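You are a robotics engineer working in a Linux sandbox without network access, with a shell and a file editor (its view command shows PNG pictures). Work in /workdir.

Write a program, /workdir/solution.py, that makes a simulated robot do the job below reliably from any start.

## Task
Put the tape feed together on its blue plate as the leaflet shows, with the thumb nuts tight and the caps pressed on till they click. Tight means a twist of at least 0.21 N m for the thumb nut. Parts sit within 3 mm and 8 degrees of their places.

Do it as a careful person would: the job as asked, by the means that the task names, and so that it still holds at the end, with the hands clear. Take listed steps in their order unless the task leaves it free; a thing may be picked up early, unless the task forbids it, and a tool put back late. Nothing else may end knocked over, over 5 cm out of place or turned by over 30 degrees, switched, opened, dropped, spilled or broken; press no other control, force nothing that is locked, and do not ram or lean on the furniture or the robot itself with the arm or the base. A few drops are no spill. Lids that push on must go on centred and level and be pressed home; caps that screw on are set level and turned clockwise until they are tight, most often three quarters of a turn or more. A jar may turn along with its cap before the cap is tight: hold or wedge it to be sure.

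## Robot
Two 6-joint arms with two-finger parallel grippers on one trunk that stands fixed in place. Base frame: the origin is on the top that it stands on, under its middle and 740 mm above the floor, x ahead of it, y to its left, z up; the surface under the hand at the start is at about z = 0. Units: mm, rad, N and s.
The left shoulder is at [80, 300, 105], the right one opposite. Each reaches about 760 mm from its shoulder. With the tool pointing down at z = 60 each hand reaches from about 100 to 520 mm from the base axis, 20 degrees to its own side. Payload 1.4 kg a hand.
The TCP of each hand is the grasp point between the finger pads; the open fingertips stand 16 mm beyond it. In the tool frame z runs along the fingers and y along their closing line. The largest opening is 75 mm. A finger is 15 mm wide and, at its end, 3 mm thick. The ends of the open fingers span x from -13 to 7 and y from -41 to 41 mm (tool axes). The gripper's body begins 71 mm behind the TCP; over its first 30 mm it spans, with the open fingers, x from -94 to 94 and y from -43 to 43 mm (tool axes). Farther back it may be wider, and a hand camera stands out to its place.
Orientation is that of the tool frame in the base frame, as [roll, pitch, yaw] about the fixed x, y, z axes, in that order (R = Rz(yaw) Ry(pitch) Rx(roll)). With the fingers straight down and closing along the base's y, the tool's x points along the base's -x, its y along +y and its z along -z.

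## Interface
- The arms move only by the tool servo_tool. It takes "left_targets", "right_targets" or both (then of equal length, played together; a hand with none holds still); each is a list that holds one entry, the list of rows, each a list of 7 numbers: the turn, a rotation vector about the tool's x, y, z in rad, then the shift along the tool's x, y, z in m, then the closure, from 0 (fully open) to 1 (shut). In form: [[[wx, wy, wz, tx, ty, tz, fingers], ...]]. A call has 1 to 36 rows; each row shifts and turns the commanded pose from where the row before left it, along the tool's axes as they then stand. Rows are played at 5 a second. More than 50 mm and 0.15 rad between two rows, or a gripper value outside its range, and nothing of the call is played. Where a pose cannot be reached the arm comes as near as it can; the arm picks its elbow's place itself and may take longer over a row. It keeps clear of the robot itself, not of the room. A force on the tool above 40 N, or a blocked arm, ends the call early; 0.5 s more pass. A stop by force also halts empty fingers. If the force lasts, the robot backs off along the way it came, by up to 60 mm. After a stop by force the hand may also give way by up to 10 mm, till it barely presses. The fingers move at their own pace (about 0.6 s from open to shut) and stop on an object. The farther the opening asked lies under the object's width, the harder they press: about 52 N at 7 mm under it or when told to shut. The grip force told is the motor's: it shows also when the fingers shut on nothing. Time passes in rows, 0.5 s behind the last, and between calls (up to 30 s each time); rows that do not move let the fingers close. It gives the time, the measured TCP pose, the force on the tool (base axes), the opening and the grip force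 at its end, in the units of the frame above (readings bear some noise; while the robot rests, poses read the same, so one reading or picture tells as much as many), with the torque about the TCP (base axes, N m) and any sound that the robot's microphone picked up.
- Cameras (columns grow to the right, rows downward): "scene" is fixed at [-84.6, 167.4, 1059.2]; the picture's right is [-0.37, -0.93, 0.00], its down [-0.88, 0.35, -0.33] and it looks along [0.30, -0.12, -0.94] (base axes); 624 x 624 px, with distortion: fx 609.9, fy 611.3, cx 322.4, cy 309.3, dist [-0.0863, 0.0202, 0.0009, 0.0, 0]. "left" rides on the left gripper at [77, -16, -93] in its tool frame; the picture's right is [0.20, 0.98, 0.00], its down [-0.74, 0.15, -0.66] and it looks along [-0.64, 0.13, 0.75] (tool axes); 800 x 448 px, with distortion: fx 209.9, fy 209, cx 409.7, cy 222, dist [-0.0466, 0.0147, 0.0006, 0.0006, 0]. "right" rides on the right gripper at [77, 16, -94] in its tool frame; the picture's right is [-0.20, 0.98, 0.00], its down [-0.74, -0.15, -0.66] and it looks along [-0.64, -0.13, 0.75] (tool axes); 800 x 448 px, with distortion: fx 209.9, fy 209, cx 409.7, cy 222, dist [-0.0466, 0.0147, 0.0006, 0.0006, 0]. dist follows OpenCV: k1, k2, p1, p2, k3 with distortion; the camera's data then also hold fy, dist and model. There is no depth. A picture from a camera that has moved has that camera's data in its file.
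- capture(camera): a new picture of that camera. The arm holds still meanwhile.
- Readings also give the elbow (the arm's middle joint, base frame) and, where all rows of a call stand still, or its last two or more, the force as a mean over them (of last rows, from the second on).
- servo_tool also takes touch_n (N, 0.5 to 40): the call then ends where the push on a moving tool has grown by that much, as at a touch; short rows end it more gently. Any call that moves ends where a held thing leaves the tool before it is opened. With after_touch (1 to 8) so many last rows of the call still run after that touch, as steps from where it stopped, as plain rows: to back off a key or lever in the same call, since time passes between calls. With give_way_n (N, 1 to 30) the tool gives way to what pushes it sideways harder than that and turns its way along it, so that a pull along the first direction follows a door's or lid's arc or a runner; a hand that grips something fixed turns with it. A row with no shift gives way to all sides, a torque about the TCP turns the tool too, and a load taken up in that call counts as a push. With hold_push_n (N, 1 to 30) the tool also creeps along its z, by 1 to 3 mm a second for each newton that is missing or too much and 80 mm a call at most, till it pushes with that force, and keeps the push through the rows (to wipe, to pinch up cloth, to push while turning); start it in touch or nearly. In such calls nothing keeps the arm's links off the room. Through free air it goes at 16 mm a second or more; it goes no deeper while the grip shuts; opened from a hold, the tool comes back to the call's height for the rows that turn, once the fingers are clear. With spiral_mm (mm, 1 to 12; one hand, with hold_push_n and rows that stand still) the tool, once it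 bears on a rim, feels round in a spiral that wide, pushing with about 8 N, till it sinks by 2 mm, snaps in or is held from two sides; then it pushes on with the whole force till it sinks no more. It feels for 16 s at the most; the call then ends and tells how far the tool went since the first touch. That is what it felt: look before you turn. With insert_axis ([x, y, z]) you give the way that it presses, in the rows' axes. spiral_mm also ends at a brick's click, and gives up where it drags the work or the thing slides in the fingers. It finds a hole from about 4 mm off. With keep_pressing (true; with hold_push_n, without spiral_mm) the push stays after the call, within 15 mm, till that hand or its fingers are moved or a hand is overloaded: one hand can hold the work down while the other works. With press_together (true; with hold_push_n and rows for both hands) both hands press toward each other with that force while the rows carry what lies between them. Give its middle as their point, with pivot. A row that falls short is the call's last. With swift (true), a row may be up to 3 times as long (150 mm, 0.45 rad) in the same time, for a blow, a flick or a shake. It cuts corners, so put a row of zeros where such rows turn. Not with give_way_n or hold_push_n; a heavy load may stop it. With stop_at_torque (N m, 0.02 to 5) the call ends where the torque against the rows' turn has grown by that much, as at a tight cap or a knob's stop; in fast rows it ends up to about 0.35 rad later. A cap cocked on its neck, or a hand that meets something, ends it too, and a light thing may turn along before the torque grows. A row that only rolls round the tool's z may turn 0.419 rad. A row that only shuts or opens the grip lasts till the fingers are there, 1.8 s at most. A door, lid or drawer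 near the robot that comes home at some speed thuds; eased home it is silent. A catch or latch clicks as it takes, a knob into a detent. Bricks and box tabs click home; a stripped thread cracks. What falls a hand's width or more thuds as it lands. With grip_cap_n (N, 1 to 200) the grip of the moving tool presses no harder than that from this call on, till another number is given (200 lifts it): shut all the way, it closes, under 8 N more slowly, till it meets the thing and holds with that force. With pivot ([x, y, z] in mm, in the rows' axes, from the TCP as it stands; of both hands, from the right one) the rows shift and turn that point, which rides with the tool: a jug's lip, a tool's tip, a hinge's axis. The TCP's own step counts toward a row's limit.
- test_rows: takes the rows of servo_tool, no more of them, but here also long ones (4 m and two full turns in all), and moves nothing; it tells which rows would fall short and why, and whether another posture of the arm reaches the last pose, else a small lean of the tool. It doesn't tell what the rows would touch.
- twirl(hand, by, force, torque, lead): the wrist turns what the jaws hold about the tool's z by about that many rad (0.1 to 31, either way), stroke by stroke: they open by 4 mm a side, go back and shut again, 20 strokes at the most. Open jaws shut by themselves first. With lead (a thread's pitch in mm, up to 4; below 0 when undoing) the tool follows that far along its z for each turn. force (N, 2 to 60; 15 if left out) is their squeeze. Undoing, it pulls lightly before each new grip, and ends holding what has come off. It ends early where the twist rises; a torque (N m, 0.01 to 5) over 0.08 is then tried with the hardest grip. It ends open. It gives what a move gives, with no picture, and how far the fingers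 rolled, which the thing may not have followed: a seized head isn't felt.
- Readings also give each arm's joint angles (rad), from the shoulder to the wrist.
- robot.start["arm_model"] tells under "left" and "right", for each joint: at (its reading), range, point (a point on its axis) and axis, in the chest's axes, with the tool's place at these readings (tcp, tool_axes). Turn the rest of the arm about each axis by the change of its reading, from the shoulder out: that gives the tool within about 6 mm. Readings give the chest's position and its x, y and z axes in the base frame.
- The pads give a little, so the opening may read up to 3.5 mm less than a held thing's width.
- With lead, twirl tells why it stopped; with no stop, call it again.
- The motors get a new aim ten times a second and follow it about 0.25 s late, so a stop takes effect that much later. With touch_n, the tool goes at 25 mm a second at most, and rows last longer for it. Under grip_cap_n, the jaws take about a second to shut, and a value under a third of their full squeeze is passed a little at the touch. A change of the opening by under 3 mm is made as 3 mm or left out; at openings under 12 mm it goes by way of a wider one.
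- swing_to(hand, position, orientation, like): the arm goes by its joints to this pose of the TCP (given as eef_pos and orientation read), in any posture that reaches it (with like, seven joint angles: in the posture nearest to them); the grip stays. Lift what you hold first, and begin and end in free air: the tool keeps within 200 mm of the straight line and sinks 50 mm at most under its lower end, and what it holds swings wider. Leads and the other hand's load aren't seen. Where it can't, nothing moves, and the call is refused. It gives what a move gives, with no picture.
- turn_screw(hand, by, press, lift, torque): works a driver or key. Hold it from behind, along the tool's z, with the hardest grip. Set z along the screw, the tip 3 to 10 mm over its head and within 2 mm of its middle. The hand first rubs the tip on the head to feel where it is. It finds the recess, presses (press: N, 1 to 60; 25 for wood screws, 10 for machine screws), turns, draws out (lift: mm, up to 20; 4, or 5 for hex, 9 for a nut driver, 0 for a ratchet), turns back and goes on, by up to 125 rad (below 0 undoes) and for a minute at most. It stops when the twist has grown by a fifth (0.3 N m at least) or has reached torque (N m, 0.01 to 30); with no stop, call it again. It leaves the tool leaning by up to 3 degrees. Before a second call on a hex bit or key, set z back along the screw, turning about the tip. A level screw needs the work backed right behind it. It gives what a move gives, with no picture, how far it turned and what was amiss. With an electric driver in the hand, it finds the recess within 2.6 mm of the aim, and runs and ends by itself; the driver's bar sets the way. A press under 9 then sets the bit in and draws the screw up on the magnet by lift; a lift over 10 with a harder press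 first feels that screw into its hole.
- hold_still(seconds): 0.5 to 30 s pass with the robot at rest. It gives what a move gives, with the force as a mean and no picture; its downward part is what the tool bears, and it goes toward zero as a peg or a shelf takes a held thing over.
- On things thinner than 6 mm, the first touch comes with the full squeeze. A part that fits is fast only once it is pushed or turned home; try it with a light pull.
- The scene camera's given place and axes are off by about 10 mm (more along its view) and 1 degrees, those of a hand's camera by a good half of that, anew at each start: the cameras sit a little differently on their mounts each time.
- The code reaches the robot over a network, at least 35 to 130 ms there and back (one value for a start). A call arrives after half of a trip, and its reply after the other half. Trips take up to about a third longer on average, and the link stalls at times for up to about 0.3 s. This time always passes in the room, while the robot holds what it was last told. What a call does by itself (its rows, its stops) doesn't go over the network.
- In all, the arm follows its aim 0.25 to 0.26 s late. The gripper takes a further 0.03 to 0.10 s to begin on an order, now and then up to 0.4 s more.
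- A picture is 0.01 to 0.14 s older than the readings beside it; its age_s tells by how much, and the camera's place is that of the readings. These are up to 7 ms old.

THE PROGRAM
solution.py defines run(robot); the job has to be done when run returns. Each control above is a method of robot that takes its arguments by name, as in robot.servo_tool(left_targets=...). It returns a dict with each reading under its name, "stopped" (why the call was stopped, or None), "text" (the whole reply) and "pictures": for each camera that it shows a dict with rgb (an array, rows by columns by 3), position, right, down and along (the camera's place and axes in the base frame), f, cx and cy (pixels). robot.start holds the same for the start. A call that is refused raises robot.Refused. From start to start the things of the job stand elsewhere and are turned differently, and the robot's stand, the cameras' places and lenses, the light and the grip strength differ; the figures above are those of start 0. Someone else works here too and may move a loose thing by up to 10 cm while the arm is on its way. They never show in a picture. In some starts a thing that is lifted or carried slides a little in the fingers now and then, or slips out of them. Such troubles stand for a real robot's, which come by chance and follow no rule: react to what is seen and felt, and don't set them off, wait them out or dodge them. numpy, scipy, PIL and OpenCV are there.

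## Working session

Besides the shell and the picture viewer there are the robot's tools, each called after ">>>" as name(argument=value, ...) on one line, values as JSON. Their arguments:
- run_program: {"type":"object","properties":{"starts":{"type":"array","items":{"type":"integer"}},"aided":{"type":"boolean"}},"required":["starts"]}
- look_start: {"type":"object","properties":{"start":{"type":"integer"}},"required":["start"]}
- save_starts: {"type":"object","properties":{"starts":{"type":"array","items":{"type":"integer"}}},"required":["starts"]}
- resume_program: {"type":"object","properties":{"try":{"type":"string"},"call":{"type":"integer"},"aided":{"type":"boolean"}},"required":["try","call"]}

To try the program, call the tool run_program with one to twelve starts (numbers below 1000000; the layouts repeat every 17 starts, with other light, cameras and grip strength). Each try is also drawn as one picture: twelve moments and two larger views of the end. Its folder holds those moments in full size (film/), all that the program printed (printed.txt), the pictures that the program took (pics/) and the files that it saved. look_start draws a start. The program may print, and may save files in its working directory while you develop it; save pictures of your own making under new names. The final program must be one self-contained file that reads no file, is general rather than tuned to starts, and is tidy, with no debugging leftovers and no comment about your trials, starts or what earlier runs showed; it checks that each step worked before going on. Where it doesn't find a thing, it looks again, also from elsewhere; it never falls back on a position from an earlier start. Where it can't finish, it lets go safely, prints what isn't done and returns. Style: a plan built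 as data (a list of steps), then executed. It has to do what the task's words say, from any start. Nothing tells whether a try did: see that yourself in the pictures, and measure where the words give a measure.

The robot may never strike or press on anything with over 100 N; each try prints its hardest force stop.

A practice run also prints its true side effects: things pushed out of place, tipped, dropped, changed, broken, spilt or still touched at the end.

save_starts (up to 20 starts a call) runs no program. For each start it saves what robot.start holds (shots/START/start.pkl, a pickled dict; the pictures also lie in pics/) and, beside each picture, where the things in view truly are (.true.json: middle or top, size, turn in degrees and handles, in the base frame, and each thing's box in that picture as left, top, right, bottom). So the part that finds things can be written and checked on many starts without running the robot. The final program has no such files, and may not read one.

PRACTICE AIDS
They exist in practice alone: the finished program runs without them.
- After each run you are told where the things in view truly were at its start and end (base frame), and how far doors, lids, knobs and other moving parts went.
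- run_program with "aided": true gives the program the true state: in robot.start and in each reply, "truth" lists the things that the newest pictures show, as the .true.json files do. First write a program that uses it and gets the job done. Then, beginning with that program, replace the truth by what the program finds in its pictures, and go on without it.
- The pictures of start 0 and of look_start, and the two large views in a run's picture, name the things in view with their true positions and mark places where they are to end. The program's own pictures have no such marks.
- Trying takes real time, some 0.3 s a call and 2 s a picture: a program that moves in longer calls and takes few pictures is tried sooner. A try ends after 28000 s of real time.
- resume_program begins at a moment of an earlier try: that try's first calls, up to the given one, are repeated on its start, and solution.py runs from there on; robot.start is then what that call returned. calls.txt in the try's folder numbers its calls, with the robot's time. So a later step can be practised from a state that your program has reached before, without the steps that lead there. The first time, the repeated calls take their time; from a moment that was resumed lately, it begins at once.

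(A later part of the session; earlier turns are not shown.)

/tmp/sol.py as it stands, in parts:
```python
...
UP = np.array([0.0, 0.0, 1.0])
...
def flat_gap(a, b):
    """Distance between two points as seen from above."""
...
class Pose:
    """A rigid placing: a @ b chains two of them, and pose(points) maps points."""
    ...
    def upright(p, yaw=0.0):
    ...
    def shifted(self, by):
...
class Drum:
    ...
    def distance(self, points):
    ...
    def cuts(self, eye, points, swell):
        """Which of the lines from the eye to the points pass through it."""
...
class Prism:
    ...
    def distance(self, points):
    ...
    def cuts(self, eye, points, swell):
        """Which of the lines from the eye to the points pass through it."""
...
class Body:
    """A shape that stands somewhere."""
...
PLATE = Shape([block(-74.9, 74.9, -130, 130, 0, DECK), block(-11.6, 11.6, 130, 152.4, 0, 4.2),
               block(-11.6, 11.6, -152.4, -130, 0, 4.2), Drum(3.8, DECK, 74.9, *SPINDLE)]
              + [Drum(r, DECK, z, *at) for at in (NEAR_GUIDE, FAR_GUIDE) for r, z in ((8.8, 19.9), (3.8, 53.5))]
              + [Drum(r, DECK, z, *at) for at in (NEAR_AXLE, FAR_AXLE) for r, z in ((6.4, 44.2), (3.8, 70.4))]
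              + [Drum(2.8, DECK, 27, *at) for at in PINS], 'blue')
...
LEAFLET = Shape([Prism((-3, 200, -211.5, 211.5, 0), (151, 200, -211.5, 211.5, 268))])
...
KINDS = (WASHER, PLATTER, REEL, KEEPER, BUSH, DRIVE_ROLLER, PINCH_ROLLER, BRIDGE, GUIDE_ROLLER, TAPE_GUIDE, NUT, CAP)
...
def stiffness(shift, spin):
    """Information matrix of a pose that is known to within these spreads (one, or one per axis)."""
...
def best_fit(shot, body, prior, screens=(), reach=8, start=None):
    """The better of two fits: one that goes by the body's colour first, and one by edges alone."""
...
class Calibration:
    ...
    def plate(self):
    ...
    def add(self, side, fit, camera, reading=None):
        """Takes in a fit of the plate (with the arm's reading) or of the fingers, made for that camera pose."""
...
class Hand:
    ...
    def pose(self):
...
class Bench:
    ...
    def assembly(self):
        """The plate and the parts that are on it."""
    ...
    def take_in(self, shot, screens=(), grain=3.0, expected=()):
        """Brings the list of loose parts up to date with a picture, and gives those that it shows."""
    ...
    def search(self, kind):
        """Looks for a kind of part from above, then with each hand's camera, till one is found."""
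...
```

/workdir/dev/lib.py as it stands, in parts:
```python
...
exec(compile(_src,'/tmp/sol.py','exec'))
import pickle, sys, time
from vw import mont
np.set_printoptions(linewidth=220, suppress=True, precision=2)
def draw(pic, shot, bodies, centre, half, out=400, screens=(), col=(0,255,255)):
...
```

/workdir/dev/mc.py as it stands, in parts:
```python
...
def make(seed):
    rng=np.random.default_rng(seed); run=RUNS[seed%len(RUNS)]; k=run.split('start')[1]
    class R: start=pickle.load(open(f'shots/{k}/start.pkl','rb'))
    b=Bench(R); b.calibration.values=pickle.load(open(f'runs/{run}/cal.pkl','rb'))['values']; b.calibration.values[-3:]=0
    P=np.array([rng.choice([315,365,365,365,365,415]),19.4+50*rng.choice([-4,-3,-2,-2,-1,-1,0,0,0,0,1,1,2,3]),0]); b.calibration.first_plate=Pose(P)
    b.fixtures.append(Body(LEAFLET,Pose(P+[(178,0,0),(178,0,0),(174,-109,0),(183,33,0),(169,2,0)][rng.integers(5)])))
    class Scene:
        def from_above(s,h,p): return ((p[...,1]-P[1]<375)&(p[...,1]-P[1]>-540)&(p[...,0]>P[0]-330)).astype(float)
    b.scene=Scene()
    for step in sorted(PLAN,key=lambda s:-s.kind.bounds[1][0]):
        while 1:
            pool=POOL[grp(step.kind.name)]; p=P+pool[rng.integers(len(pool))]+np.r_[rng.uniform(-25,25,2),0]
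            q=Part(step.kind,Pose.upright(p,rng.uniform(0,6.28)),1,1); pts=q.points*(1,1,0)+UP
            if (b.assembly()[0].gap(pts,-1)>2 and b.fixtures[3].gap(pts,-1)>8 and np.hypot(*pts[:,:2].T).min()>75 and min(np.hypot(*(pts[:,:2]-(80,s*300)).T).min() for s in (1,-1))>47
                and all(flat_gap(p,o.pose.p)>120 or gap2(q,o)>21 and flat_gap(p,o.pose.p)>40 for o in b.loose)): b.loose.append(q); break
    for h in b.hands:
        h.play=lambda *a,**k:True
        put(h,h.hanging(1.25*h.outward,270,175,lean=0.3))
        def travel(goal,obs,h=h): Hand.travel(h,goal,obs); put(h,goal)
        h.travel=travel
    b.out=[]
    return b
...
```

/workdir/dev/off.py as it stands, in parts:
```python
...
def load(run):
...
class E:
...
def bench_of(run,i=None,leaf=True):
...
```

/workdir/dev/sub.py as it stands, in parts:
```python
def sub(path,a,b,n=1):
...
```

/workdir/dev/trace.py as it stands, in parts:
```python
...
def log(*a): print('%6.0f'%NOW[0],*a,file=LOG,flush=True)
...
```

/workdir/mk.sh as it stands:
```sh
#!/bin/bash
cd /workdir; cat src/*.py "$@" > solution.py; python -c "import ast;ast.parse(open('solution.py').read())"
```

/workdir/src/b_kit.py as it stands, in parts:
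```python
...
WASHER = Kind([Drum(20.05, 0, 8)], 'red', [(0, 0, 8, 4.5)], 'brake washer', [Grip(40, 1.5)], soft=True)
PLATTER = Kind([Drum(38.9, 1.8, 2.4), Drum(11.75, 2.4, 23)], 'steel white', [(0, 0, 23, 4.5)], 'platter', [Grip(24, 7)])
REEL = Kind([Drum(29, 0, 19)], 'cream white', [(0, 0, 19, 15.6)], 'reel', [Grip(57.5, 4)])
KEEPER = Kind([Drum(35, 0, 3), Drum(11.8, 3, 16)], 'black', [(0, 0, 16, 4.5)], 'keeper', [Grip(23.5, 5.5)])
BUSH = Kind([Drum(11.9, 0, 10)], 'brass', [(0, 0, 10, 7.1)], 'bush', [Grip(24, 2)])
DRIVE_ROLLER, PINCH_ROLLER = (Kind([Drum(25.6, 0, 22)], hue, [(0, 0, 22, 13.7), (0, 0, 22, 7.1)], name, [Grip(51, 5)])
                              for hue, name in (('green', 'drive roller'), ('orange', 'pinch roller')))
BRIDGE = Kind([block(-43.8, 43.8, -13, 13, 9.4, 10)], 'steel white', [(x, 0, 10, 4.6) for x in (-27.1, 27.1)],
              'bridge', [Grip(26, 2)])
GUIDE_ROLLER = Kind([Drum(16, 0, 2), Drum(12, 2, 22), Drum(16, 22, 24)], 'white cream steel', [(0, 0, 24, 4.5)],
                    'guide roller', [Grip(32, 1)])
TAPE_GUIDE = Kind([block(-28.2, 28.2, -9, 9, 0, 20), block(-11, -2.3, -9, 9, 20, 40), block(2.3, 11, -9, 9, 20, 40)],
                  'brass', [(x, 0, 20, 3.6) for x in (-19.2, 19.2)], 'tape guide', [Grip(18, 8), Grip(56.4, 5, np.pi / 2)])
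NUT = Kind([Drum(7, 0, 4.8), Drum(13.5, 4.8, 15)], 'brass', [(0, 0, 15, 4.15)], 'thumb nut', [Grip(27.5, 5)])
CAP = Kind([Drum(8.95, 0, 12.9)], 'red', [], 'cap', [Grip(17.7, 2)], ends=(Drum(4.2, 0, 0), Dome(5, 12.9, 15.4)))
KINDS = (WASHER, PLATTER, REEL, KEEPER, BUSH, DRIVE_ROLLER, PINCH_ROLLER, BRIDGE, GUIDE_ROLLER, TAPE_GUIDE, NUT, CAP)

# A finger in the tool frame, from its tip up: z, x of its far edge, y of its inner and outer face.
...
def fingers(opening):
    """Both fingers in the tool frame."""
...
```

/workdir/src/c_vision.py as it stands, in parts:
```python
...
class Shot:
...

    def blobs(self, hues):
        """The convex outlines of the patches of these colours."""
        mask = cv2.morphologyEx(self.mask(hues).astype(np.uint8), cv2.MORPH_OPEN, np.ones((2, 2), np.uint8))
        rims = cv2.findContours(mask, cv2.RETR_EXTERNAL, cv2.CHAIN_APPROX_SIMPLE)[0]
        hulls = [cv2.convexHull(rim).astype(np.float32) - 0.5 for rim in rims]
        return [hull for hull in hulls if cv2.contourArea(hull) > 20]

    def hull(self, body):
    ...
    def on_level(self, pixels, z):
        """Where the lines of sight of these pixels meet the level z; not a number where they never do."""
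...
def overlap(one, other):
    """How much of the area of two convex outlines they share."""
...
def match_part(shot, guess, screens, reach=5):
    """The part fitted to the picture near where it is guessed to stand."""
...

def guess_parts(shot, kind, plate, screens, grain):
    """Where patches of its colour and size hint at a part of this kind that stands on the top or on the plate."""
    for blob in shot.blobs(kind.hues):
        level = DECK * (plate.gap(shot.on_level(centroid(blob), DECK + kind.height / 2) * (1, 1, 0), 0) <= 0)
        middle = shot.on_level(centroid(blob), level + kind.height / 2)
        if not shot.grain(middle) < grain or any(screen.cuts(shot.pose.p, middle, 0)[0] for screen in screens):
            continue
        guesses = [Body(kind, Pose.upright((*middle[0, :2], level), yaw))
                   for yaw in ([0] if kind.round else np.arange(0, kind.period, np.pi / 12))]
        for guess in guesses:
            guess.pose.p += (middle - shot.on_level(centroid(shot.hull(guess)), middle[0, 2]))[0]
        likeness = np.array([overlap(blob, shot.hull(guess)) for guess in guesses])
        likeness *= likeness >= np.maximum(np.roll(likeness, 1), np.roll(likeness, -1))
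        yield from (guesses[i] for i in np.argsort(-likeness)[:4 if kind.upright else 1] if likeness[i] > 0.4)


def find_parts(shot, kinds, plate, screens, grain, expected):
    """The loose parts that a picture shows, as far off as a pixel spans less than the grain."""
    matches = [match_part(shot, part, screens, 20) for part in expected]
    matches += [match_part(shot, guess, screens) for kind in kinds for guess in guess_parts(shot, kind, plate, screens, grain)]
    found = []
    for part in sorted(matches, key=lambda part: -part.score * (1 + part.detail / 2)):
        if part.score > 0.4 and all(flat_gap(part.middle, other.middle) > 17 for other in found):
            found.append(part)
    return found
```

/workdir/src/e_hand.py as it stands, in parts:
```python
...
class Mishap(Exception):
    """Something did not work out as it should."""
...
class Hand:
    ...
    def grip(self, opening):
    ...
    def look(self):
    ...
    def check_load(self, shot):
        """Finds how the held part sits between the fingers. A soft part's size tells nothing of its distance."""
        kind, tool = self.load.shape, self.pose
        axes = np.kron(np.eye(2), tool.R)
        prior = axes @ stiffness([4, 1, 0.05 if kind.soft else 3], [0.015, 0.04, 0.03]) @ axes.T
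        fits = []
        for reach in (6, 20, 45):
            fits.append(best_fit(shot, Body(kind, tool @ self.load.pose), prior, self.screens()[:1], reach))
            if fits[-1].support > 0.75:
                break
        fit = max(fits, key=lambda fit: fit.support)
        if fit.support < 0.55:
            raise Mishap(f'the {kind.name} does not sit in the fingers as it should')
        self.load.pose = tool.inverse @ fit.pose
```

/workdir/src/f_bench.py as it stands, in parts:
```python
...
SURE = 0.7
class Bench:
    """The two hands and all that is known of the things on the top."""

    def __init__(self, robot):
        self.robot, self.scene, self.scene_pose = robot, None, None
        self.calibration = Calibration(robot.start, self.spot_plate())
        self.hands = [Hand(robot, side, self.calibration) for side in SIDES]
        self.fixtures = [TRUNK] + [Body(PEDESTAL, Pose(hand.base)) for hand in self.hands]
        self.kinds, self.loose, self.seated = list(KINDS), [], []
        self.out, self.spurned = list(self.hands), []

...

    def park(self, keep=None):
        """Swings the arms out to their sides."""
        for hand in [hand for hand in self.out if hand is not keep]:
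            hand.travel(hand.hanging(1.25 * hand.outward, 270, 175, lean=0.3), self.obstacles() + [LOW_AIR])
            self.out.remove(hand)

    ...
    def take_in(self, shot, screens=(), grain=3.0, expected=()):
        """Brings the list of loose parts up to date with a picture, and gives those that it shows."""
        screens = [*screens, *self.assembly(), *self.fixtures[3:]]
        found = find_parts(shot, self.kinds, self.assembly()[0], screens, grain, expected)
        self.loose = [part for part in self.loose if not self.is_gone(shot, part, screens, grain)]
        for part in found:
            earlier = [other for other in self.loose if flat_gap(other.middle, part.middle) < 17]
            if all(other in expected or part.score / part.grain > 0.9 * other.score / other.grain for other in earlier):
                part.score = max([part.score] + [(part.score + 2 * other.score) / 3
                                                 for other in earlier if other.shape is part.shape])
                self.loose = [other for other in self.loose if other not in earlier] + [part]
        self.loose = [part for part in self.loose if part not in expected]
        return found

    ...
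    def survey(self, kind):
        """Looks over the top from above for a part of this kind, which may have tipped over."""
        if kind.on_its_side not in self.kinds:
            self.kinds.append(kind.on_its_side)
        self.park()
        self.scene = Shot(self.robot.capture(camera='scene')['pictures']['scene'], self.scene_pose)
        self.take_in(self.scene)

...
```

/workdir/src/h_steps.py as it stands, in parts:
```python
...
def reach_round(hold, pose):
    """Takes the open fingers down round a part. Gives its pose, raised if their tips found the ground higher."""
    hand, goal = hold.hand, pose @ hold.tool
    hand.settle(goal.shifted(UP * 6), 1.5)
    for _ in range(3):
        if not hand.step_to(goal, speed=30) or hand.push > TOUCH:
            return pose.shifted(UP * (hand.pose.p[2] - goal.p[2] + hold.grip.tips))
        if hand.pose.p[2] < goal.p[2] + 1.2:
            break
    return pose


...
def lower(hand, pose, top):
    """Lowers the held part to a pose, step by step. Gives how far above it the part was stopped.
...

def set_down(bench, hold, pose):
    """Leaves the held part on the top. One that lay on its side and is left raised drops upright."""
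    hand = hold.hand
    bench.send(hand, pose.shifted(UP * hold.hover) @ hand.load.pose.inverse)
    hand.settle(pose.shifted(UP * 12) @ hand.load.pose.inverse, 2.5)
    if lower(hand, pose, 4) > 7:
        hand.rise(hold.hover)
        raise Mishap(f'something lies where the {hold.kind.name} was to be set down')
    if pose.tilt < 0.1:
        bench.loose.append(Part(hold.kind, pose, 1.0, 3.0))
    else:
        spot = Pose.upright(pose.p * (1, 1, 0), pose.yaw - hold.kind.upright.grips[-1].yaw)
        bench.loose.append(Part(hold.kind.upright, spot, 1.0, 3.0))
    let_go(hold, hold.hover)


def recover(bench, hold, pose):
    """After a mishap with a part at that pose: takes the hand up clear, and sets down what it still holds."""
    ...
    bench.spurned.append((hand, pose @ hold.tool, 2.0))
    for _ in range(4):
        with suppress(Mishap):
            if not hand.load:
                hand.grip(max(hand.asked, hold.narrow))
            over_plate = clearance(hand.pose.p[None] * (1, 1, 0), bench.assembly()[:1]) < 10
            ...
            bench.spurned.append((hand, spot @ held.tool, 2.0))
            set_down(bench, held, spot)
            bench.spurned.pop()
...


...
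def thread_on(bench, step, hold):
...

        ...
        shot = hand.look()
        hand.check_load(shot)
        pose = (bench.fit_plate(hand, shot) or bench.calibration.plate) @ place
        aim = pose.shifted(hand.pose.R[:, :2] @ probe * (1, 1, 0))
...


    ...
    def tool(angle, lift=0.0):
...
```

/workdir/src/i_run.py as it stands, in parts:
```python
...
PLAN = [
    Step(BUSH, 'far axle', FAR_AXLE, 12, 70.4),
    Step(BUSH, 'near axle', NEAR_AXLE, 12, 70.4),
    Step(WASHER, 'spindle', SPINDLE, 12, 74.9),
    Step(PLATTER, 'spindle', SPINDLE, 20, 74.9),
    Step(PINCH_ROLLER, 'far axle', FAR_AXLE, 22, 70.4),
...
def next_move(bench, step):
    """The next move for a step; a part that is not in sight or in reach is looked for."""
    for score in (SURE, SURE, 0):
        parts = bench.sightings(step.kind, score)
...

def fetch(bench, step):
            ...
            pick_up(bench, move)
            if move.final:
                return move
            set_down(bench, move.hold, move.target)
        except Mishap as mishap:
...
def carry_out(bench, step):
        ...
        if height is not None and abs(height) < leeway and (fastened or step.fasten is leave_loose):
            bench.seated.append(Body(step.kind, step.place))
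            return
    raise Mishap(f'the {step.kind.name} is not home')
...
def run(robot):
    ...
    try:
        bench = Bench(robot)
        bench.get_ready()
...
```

```bash
cd /workdir && cat dev/sub.py && cat > /tmp/p1.py <<'EOF'
import sys; sys.path.insert(0,'dev')
from sub import sub
V='src/c_vision.py'
sub(V,'''    def blobs(self, hues):
        """The convex outlines of the patches of these colours."""
        mask = cv2.morphologyEx(self.mask(hues).astype(np.uint8), cv2.MORPH_OPEN, np.ones((2, 2), np.uint8))
        rims = cv2.findContours(mask, cv2.RETR_EXTERNAL, cv2.CHAIN_APPROX_SIMPLE)[0]
        hulls = [cv2.convexHull(rim).astype(np.float32) - 0.5 for rim in rims]
        return [hull for hull in hulls if cv2.contourArea(hull) > 20]
''','''    def clear_of(self, bodies):
        """Which pixels show none of these bodies."""
        pixels = np.mgrid[1:self.size[0]:3, 1:self.size[1]:3].T
        ground, clear = self.on_level(pixels, 0), np.ones(pixels.shape[:2], np.uint8)
        for body in bodies:
            clear[body.cuts(self.pose.p, ground, 3).reshape(clear.shape)] = 0
        return cv2.resize(clear, self.size, interpolation=cv2.INTER_NEAREST)

    def blobs(self, hues, clear):
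        """The convex outlines of the patches of these colours, and of the pieces that they fall into at their necks."""
        mask, found = self.mask(hues).astype(np.uint8), []
        for neck in (2, 4, 8, 14):
            disc = cv2.getStructuringElement(cv2.MORPH_ELLIPSE if neck > 2 else cv2.MORPH_RECT, (neck, neck))
            rims = cv2.findContours(cv2.morphologyEx(mask, cv2.MORPH_OPEN, disc), cv2.RETR_EXTERNAL, cv2.CHAIN_APPROX_SIMPLE)[0]
            mask = cv2.drawContours(mask, rims, -1, 1, cv2.FILLED) * clear
            hulls = (cv2.convexHull(rim).astype(np.float32) - 0.5 for rim in rims)
            found += [hull for hull in hulls if cv2.contourArea(hull) > 20 and all(overlap(hull, other) < 0.6 for other in found)]
        return found
''')
sub(V,'''def guess_parts(shot, kind, plate, screens, grain):
    """Where patches of its colour and size hint at a part of this kind that stands on the top or on the plate."""
    for blob in shot.blobs(kind.hues):
''','''def guess_parts(shot, kind, blobs, plate, screens, grain):
    """Where patches of its colour and size hint at a part of this kind that stands on the top or on the plate."""
    for blob in blobs:
''')
sub(V,'''    matches += [match_part(shot, guess, screens) for kind in kinds for guess in guess_parts(shot, kind, plate, screens, grain)]
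''','''    clear = shot.clear_of(screen for screen in screens if screen.shape is not PLATE)
    matches += [match_part(shot, guess, screens) for kind in kinds
                for guess in guess_parts(shot, kind, shot.blobs(kind.hues, clear), plate, screens, grain)]
''')
EOF
cp -r src old/src_run029; python /tmp/p1.py
cat > dev/t42.py <<'EOF'
# re-run detection on stored hand shots; compare with the logged result
from off import *
import re
from multiprocessing import Pool
def one(a):
    run,idx=a
    c=pickle.load(open(f'runs/{run}/cal.pkl','rb')); leaf=Body(LEAFLET,Pose(*c['leaflet'])); out=[]
    old={}; last=None
    for l in open(f'runs/{run}/log.txt'):
        m=re.search(r'shot (\d+) ',l)
        if m: last=int(m.group(1))
        elif 'take_in' in l and last is not None:
            old[last]=[(n,float(x),float(y),float(s)) for n,x,y,s in re.findall(r'([a-z][a-z ]+) (-?\d+),(-?\d+) ([\d.]+)',l.split('take_in')[1])]; last=None
        else: last=None
    T=0;N=0
    for i in old:
        if idx and i not in idx: continue
        e=E(run,i); t=time.process_time()
        F=find_parts(e.shot,KINDS,e.assembly[0],[e.fingers,*e.assembly,leaf],2.2 if 'search' in e.e['tag'] else 1.5,[])
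        T+=time.process_time()-t;N+=1
        new=[p for p in F if not any(n==p.shape.name and flat_gap((x,y),p.pose.p)<10 for n,x,y,s in old[i])]
        known=lambda p: any(q.shape is p.shape and flat_gap(q.pose.p,p.pose.p)<20 for q in e.loose)
        if new: out.append('%d: '%i+', '.join('%s%s %.0f,%.0f %.2f'%('' if known(p) else '*',p.shape.name,*p.pose.p[:2],p.score) for p in new))
    return run+' %.2fs/shot  '%(T/max(N,1))+' | '.join(out)
if __name__=='__main__':
    with Pool(4) as p:
        for r in p.imap(one,[(r,None) for r in sys.argv[1:]]): print(r)
EOF
time python dev/t42.py 029_start33 029_start26 029_start21 029_start24 029_start29 029_start30 029_start32 029_start28
```

```text
def sub(path,a,b,n=1):
    s=open(path).read(); assert s.count(a)>=1,(path,a); assert n==0 or s.count(a)==n,(path,a,s.count(a)); open(path,'w').write(s.replace(a,b))
029_start33 1.11s/shot  28: *guide roller 500,-142 0.79 | 39: *guide roller 501,-141 0.61 | 55: *guide roller 502,-138 0.60 | 61: reel 473,-57 0.81, *guide roller 502,-142 0.65 | 62: reel 472,-55 0.90, *guide roller 501,-139 0.74 | 64: reel 474,-55 0.68, *guide roller 502,-139 0.63 | 65: reel 475,-55 0.55, *guide roller 503,-140 0.49 | 66: reel 475,-57 0.88, *guide roller 504,-142 0.68 | 73: keeper 521,179 0.88 | 77: reel 473,-57 0.81, *guide roller 502,-142 0.61 | 78: reel 472,-55 0.90, *guide roller 501,-139 0.69 | 80: reel 473,-55 0.63, *guide roller 503,-138 0.59 | 81: reel 475,-55 0.55, *guide roller 503,-140 0.54 | 82: reel 475,-57 0.88, *guide roller 505,-142 0.71 | 89: keeper 521,179 0.88 | 90: tape guide 234,393 0.47
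029_start26 1.02s/shot  50: pinch roller 449,-201 0.94 | 58: keeper 487,280 0.89 | 66: pinch roller 449,-201 0.93 | 74: keeper 488,282 0.87
029_start21 0.74s/shot  
029_start24 0.71s/shot  
029_start29 0.80s/shot  
029_start30 0.76s/shot  
029_start32 0.79s/shot  
029_start28 0.73s/shot  
real	1m38.622s
user	3m8.997s
sys	0m2.081s
```

```bash
cd /workdir && cat > /tmp/p2.py <<'EOF'
import sys; sys.path.insert(0,'dev')
from sub import sub
B='src/f_bench.py'; H='src/h_steps.py'; R='src/i_run.py'; K='src/b_kit.py'
sub(B,'''    def __init__(self, robot):
        self.robot, self.scene''','''    def __init__(self, robot, wanted):
        self.robot, self.scene''')
sub(B,'''        self.kinds, self.loose, self.seated = list(KINDS), [], []
''','''        self.wanted, self.mislaid, self.loose, self.seated = wanted, set(), [], []
''')
sub(B,'''        found = find_parts(shot, self.kinds, self.assembly()[0], screens, grain, expected)
''','''        kinds = dict.fromkeys(self.wanted + [kind.on_its_side for kind in self.wanted if kind in self.mislaid])
        found = find_parts(shot, kinds, self.assembly()[0], screens, grain, expected)
''')
sub(B,'''        if kind.on_its_side not in self.kinds:
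            self.kinds.append(kind.on_its_side)
''','''        self.mislaid.add(kind)
''')
sub(B,'''    def park(self, keep=None):''','''    def tick_off(self, kind, place):
        """Notes that a part sits in its place on the plate, and forgets sightings of a kind that is used up."""
        self.seated.append(Body(kind, place))
        self.wanted.remove(kind)
        self.loose = [part for part in self.loose if (part.shape.upright or part.shape) in self.wanted]

    def park(self, keep=None):''')
sub(R,'''            bench.seated.append(Body(step.kind, step.place))
''','''            bench.tick_off(step.kind, step.place)
''')
sub(R,'bench = Bench(robot)','bench = Bench(robot, [step.kind for step in PLAN])')
sub(R,'for score in (SURE, SURE, 0):','for score in (SURE, 0.55, 0):')
sub(K,'''KINDS = (WASHER, PLATTER, REEL, KEEPER, BUSH, DRIVE_ROLLER, PINCH_ROLLER, BRIDGE, GUIDE_ROLLER, TAPE_GUIDE, NUT, CAP)
''','')
sub('dev/lib.py',"import pickle, sys, time\n","import pickle, sys, time\nKINDS=tuple(dict.fromkeys(s.kind for s in PLAN))\n")
sub('dev/off.py',"b=Bench(R)","b=Bench(R,[s.kind for s in PLAN])")
sub('dev/t35.py',"b=Bench(R)","b=Bench(R,[s.kind for s in PLAN])")
sub('dev/trace.py',"KEYS=","KINDS=tuple(dict.fromkeys(s.kind for s in PLAN))\nKEYS=")
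sub(H,'''    if move.final:
        hand.check_load(hand.look())
''','''    if not hand.check_load(hand.look()) and move.final:
        raise Mishap(f'the {kind.name} does not sit in the fingers as it should')
''')
sub(H,'''        hand.check_load(shot)
        pose = (bench''','''        if not hand.check_load(shot):
            raise Mishap(f'the {step.kind.name} has shifted in the fingers')
        pose = (bench''')
sub('src/e_hand.py','''        """Finds how the held part sits between the fingers. A soft part's size tells nothing of its distance."""
''','''        """Finds how the held part sits between the fingers, and tells whether it could be made out.

        A soft part's size tells nothing of its distance.
        """
''')
sub('src/e_hand.py','''        if fit.support < 0.55:
            raise Mishap(f'the {kind.name} does not sit in the fingers as it should')
        self.load.pose = tool.inverse @ fit.pose
''','''        if fit.support > 0.55:
            self.load.pose = tool.inverse @ fit.pose
        return fit.support > 0.55
''')
sub(H,'''            return pose.shifted(UP * (hand.pose.p[2] - goal.p[2] + hold.grip.tips))
''','''            return pose.shifted(UP * min(hand.pose.p[2] - goal.p[2] + hold.grip.tips, 3))
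''')
sub(H,'''def set_down(bench, hold, pose):
    """Leaves the held part on the top. One that lay on its side and is left raised drops upright."""
''','''def set_down(bench, hold, pose, leeway=7):
    """Leaves the held part on the top, if it touches down within the leeway. One that is left raised drops upright."""
''')
sub(H,"if lower(hand, pose, 4) > 7:","if lower(hand, pose, 4) > leeway:")
sub(H,'''    for _ in range(4):
        with suppress(Mishap):
            if not hand.load:
                hand.grip''','''    for leeway in (10, 15, 20, 30):
        with suppress(Mishap):
            if not hand.load:
                hand.grip''')
sub(H,"set_down(bench, held, spot)","set_down(bench, held, spot, leeway)")
EOF
python /tmp/p2.py; grep -n "Bench(\|\.kinds\|check_load" dev/mc.py dev/t31.py dev/e7.py dev/trace.py; python dev/t35.py 33 34; python dev/t35.py 40 60
```

```text
dev/mc.py:22:    b=Bench(R); b.calibration.values=pickle.load(open(f'runs/{run}/cal.pkl','rb'))['values']; b.calibration.values[-3:]=0
dev/e7.py:17:    bench=Bench(robot); bench.get_ready()
33 plate [-2.  7.] y-0.00 sup 0.45 | weak platter@256,200:0.00 disc@514,192:0.00 roller@505,-129:0.00 guide@151,-380:0.00 | false 
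40 plate [-9.  8.] y-0.00 sup 0.72 | weak  | false bridge@678,578:0.98
41 plate [22. 10.] y-0.00 sup 0.74 | weak platter@197,330:0.00 roller@440,-360:0.00 | false 
42 plate [ -1. -22.] y0.02 sup 0.80 | weak disc@492,296:0.00 | false tape guide@296,638:0.68
43 plate [-22.  -4.] y-0.01 sup 0.79 | weak disc@474,284:0.00 | false drive roller@355,925:0.62
44 plate [ 9. -9.] y-0.00 sup 0.73 | weak disc@466,282:0.00 bush@520,-329:0.00 | false bridge@635,626:0.67
45 plate [-21.  -2.] y-0.00 sup 0.75 | weak  | false 
46 plate [-65.  24.] y-0.00 sup 0.76 | weak washer@267,325:0.00 platter@106,107:0.00 reel@421,168:0.00 disc@243,225:0.00 bush@600,-269:0.00 bush@397,-122:0.00 roller@280,-210:0.00 roller@162,-82:0.00 bridge@423,25:0.00 roller@469,-284:0.00 roller@379,-336:0.00 guide@250,-401:0.00 nut@206,-207:0.00 nut@140,306:0.00 nut@194,43:0.00 cap@352,-149:0.00 | false drive roller@327,-213:0.98 guide roller@429,-343:1.00 keeper@289,226:0.95 bush@664,-278:0.97 brake washer@314,328:1.00 reel@474,171:0.91 bridge@475,25:1.00 thumb nut@251,-210:0.91 platter@150,106:0.93 pinch roller@206,-84:0.81 bush@449,-125:0.91 thumb nut@239,43:0.77
47 plate [12. 17.] y-0.00 sup 0.83 | weak roller@545,-328:0.00 | false bridge@676,624:0.70
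48 plate [ -3. -23.] y0.01 sup 0.75 | weak  | false 
49 plate [4. 3.] y0.01 sup 0.77 | weak disc@451,235:0.00 bridge@197,-368:0.00 | false 
50 plate [ 21. -18.] y-0.00 sup 0.88 | weak bush@479,-305:0.00 | false 
51 plate [-2. -4.] y-0.03 sup 0.80 | weak disc@464,294:0.00 bush@260,-160:0.66 roller@417,-405:0.42 guide@495,-343:0.00 | false 
52 plate [-21. -12.] y-0.00 sup 0.81 | weak bush@357,-321:0.00 bridge@540,-316:0.00 | false 
53 plate [-30.   2.] y0.02 sup 0.90 | weak washer@439,169:0.00 | false 
54 plate [-3. 16.] y-0.00 sup 0.79 | weak washer@465,323:0.00 roller@455,-312:0.00 nut@494,262:0.00 | false 
55 plate [-73.   7.] y0.01 sup 0.81 | weak washer@174,140:0.00 platter@258,248:0.00 reel@439,81:0.00 disc@453,181:0.00 bush@264,-225:0.00 bush@358,-230:0.00 roller@207,-330:0.00 roller@191,-184:0.00 bridge@436,-136:0.00 roller@507,-387:0.00 roller@91,-56:0.00 guide@344,-377:0.00 nut@116,221:0.00 nut@293,160:0.00 nut@49,74:0.00 cap@288,-293:0.00 | false keeper@506,185:0.99 thumb nut@93,74:1.00 brake washer@220,141:1.00 reel@491,83:0.89 bridge@488,-138:1.00 guide roller@137,-57:1.00 platter@305,250:0.96 bush@408,-233:0.94 pinch roller@238,-186:0.84 bush@313,-227:0.91 thumb nut@341,162:0.81 thumb nut@161,222:0.80
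56 plate [5. 4.] y-0.01 sup 0.72 | weak disc@463,289:0.00 bridge@533,-270:0.41 | false 
57 plate [-9. -2.] y-0.01 sup 0.76 | weak  | false 
58 plate [ 3. -3.] y0.02 sup 0.84 | weak platter@197,330:0.00 roller@440,-360:0.00 | false 
59 plate [-5. 15.] y-0.00 sup 0.84 | weak disc@492,296:0.00 | false 
```

```bash
cd /workdir && sed -i 's/b=Bench(R);/b=Bench(R,[s.kind for s in PLAN]);/' dev/mc.py && sed -i 's/bench=Bench(robot);/bench=Bench(robot,[s.kind for s in PLAN]);/' dev/e7.py && cat > dev/t43.py <<'EOF'
from off import *
b=bench_of('029_start33')
t=time.process_time()
F=b.take_in(b.scene)
print(time.process_time()-t,' | '.join('%s %.0f,%.0f %.2f'%(p.shape.name,*p.pose.p[:2],p.score) for p in F))
scr=b.assembly()+b.fixtures[3:]
clear=b.scene.clear_of(scr[1:])
for g in guess_parts(b.scene,GUIDE_ROLLER,b.scene.blobs(GUIDE_ROLLER.hues,clear),scr[0],scr,3):
    m=match_part(b.scene,g,scr); f=best_fit(b.scene,g,stiffness([15,15,1.5],[.004,.004,.2]),scr,5)
    print(g.pose.p,m.pose.p,m.score,f.support,f.colour,f.share)
EOF
python dev/t43.py
```

```text
1.8818015010000002 pinch roller 333,-394 0.99 | drive roller 212,-20 0.96 | bush 473,-319 1.00 | brake washer 170,-111 0.98 | thumb nut 274,79 0.94 | thumb nut 114,53 0.94 | cap 477,-275 1.00 | thumb nut 193,52 0.94 | bridge 176,-262 0.99 | guide roller 365,-297 0.92 | cap 423,-321 0.97 | reel 476,-54 0.83 | bush 454,-125 0.77 | guide roller 506,-141 0.76
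[ 64.51 228.56   0.  ] [ 60.67 232.15  -0.02] 0.19423558897243107 0.2631578947368421 0.7380952380952381 1.0
[107.69 267.71   0.  ] [111.24 268.97   0.08] 0.0 0.2466991118390504 0.044249374759963434 1.0
[399.65 424.94   0.  ] [390.98 424.1   -0.13] 0.03571719 0.22969113692319326 0.23895301825356505 1.0
[570.86 347.74   0.  ] [571.15 347.54   0.04] 0.027258998 0.237580782613411 0.2748918288853145 1.0
[ 363.92 -297.04   -0.  ] [ 365.19 -296.94   -0.09] 0.924990342901523 0.924990342901523 1.0 1.0
[503.19  80.71   0.  ] [504.53  82.63  -0.01] 0.033400625 0.22581713921480692 0.21166755078186247 1.0
[ 498.67 -140.05   -0.  ] [ 505.53 -141.27    0.03] 0.7568727129983589 0.8980574216614919 0.8427887735709284 1.0
```

```bash
cd /workdir && ./mk.sh dev/trace.py && cp -r src old/src_run030; cat dev/dg.py
```

```text
import re,sys,glob,os
runs=[os.path.basename(d) for a in sys.argv[1:] for d in sorted(glob.glob(f'runs/{a}*'))]
for run in runs:
    print('==',run); step='cal'; notes=[]; last=None; shot=None; strokes=0; seq=[]; fmax=0; prevfit=None
    def flush():
        if notes: print('  ',step,'; '.join(notes))
    for l in open(f'runs/{run}/log.txt'):
        w=l.split()
        if len(w)<2: continue
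        if w[1]=='STEP' or w[1]=='END':
            if fmax>24: notes.append('Fmax %.0f'%fmax)
            flush(); step=' '.join(w[2:4]); notes=[]; strokes=0; seq=[]; fmax=0
        elif w[1]=='shot': shot=w[2]
        elif w[1]=='leaflet': notes.append(re.sub(r'array|[()\s]','',l[7:]))
        elif w[1]=='plate' and w[2][0]=='[': notes.append('plate '+l.split('plate')[1].split('cal')[0].strip())
        elif w[1]=='.':
            m=re.search(r'F \[(\S+), (\S+), (\S+)\] T \[\S+ \S+ (\S+)\] op (\S+) (\S+)',l); fmax=max(fmax,sum(float(m[i])**2 for i in (1,2,3))**.5)
            if w[2]=='3' and seq and float(m[6])>10: seq[-1].append(m[4])
        elif 'torque grew' in l: seq.append([])
        elif w[1]=='>>':
            if 'snap' not in l: notes.append('[%s] '%w[0]+l.split('>>')[1][:75].strip())
        elif w[2:3]==['!!']: notes.append('%s !! %s @%s'%(w[1],l.split('!!')[1].strip()[8:60],shot))
        elif w[1]=='search': notes.append('SEARCH')
        elif w[1]=='allowed_move':
            if w[3]=='None': notes.append('NOMOVE')
            elif float(w[4])>2.8 or w[-1]=='False': notes.append(('RELAY ' if w[-1]=='False' else '')+' '.join(w[3:9]))
        elif w[1]=='lower' and float(w[3])>2.2: notes.append('low '+w[3])
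        elif w[1]=='height_on_post' and (w[3]=='None' or abs(float(w[3]))>3): notes.append('height %s @%s'%(w[3],shot))
        elif w[1]=='take_hold':
            strokes+=1; v=[float(x) for x in re.search(r'\[(.*?)\]',l)[1].split()]
            if abs(v[0])>4.5 or abs(v[1])>4.5 or (strokes==1 and abs(v[2])>3): notes.append('off %s'%v)
        elif w[1]=='screw_down':
            if strokes>14 or len(seq)>1 or not seq or len(seq[-1])>7: notes.append('strokes %d '%strokes+'|'.join(' '.join(s) for s in seq))
        elif w[1]=='fit' and step!='cal':
            m=re.search(r'fit (.*) sup (\S+) col (\S+) sh (\S+) moved \[(.*)\]',l); mv=[float(x) for x in m[5].split()]
            if float(m[2])<0.68 and prevfit!=shot: notes.append('sup %s %s @%s'%(m[1][:5],m[2],shot)); prevfit=shot
            elif max(map(abs,mv[:3]))>5 and prevfit!=shot: notes.append('moved %s %s @%s'%(m[1][:5],mv[:3],shot)); prevfit=shot
```

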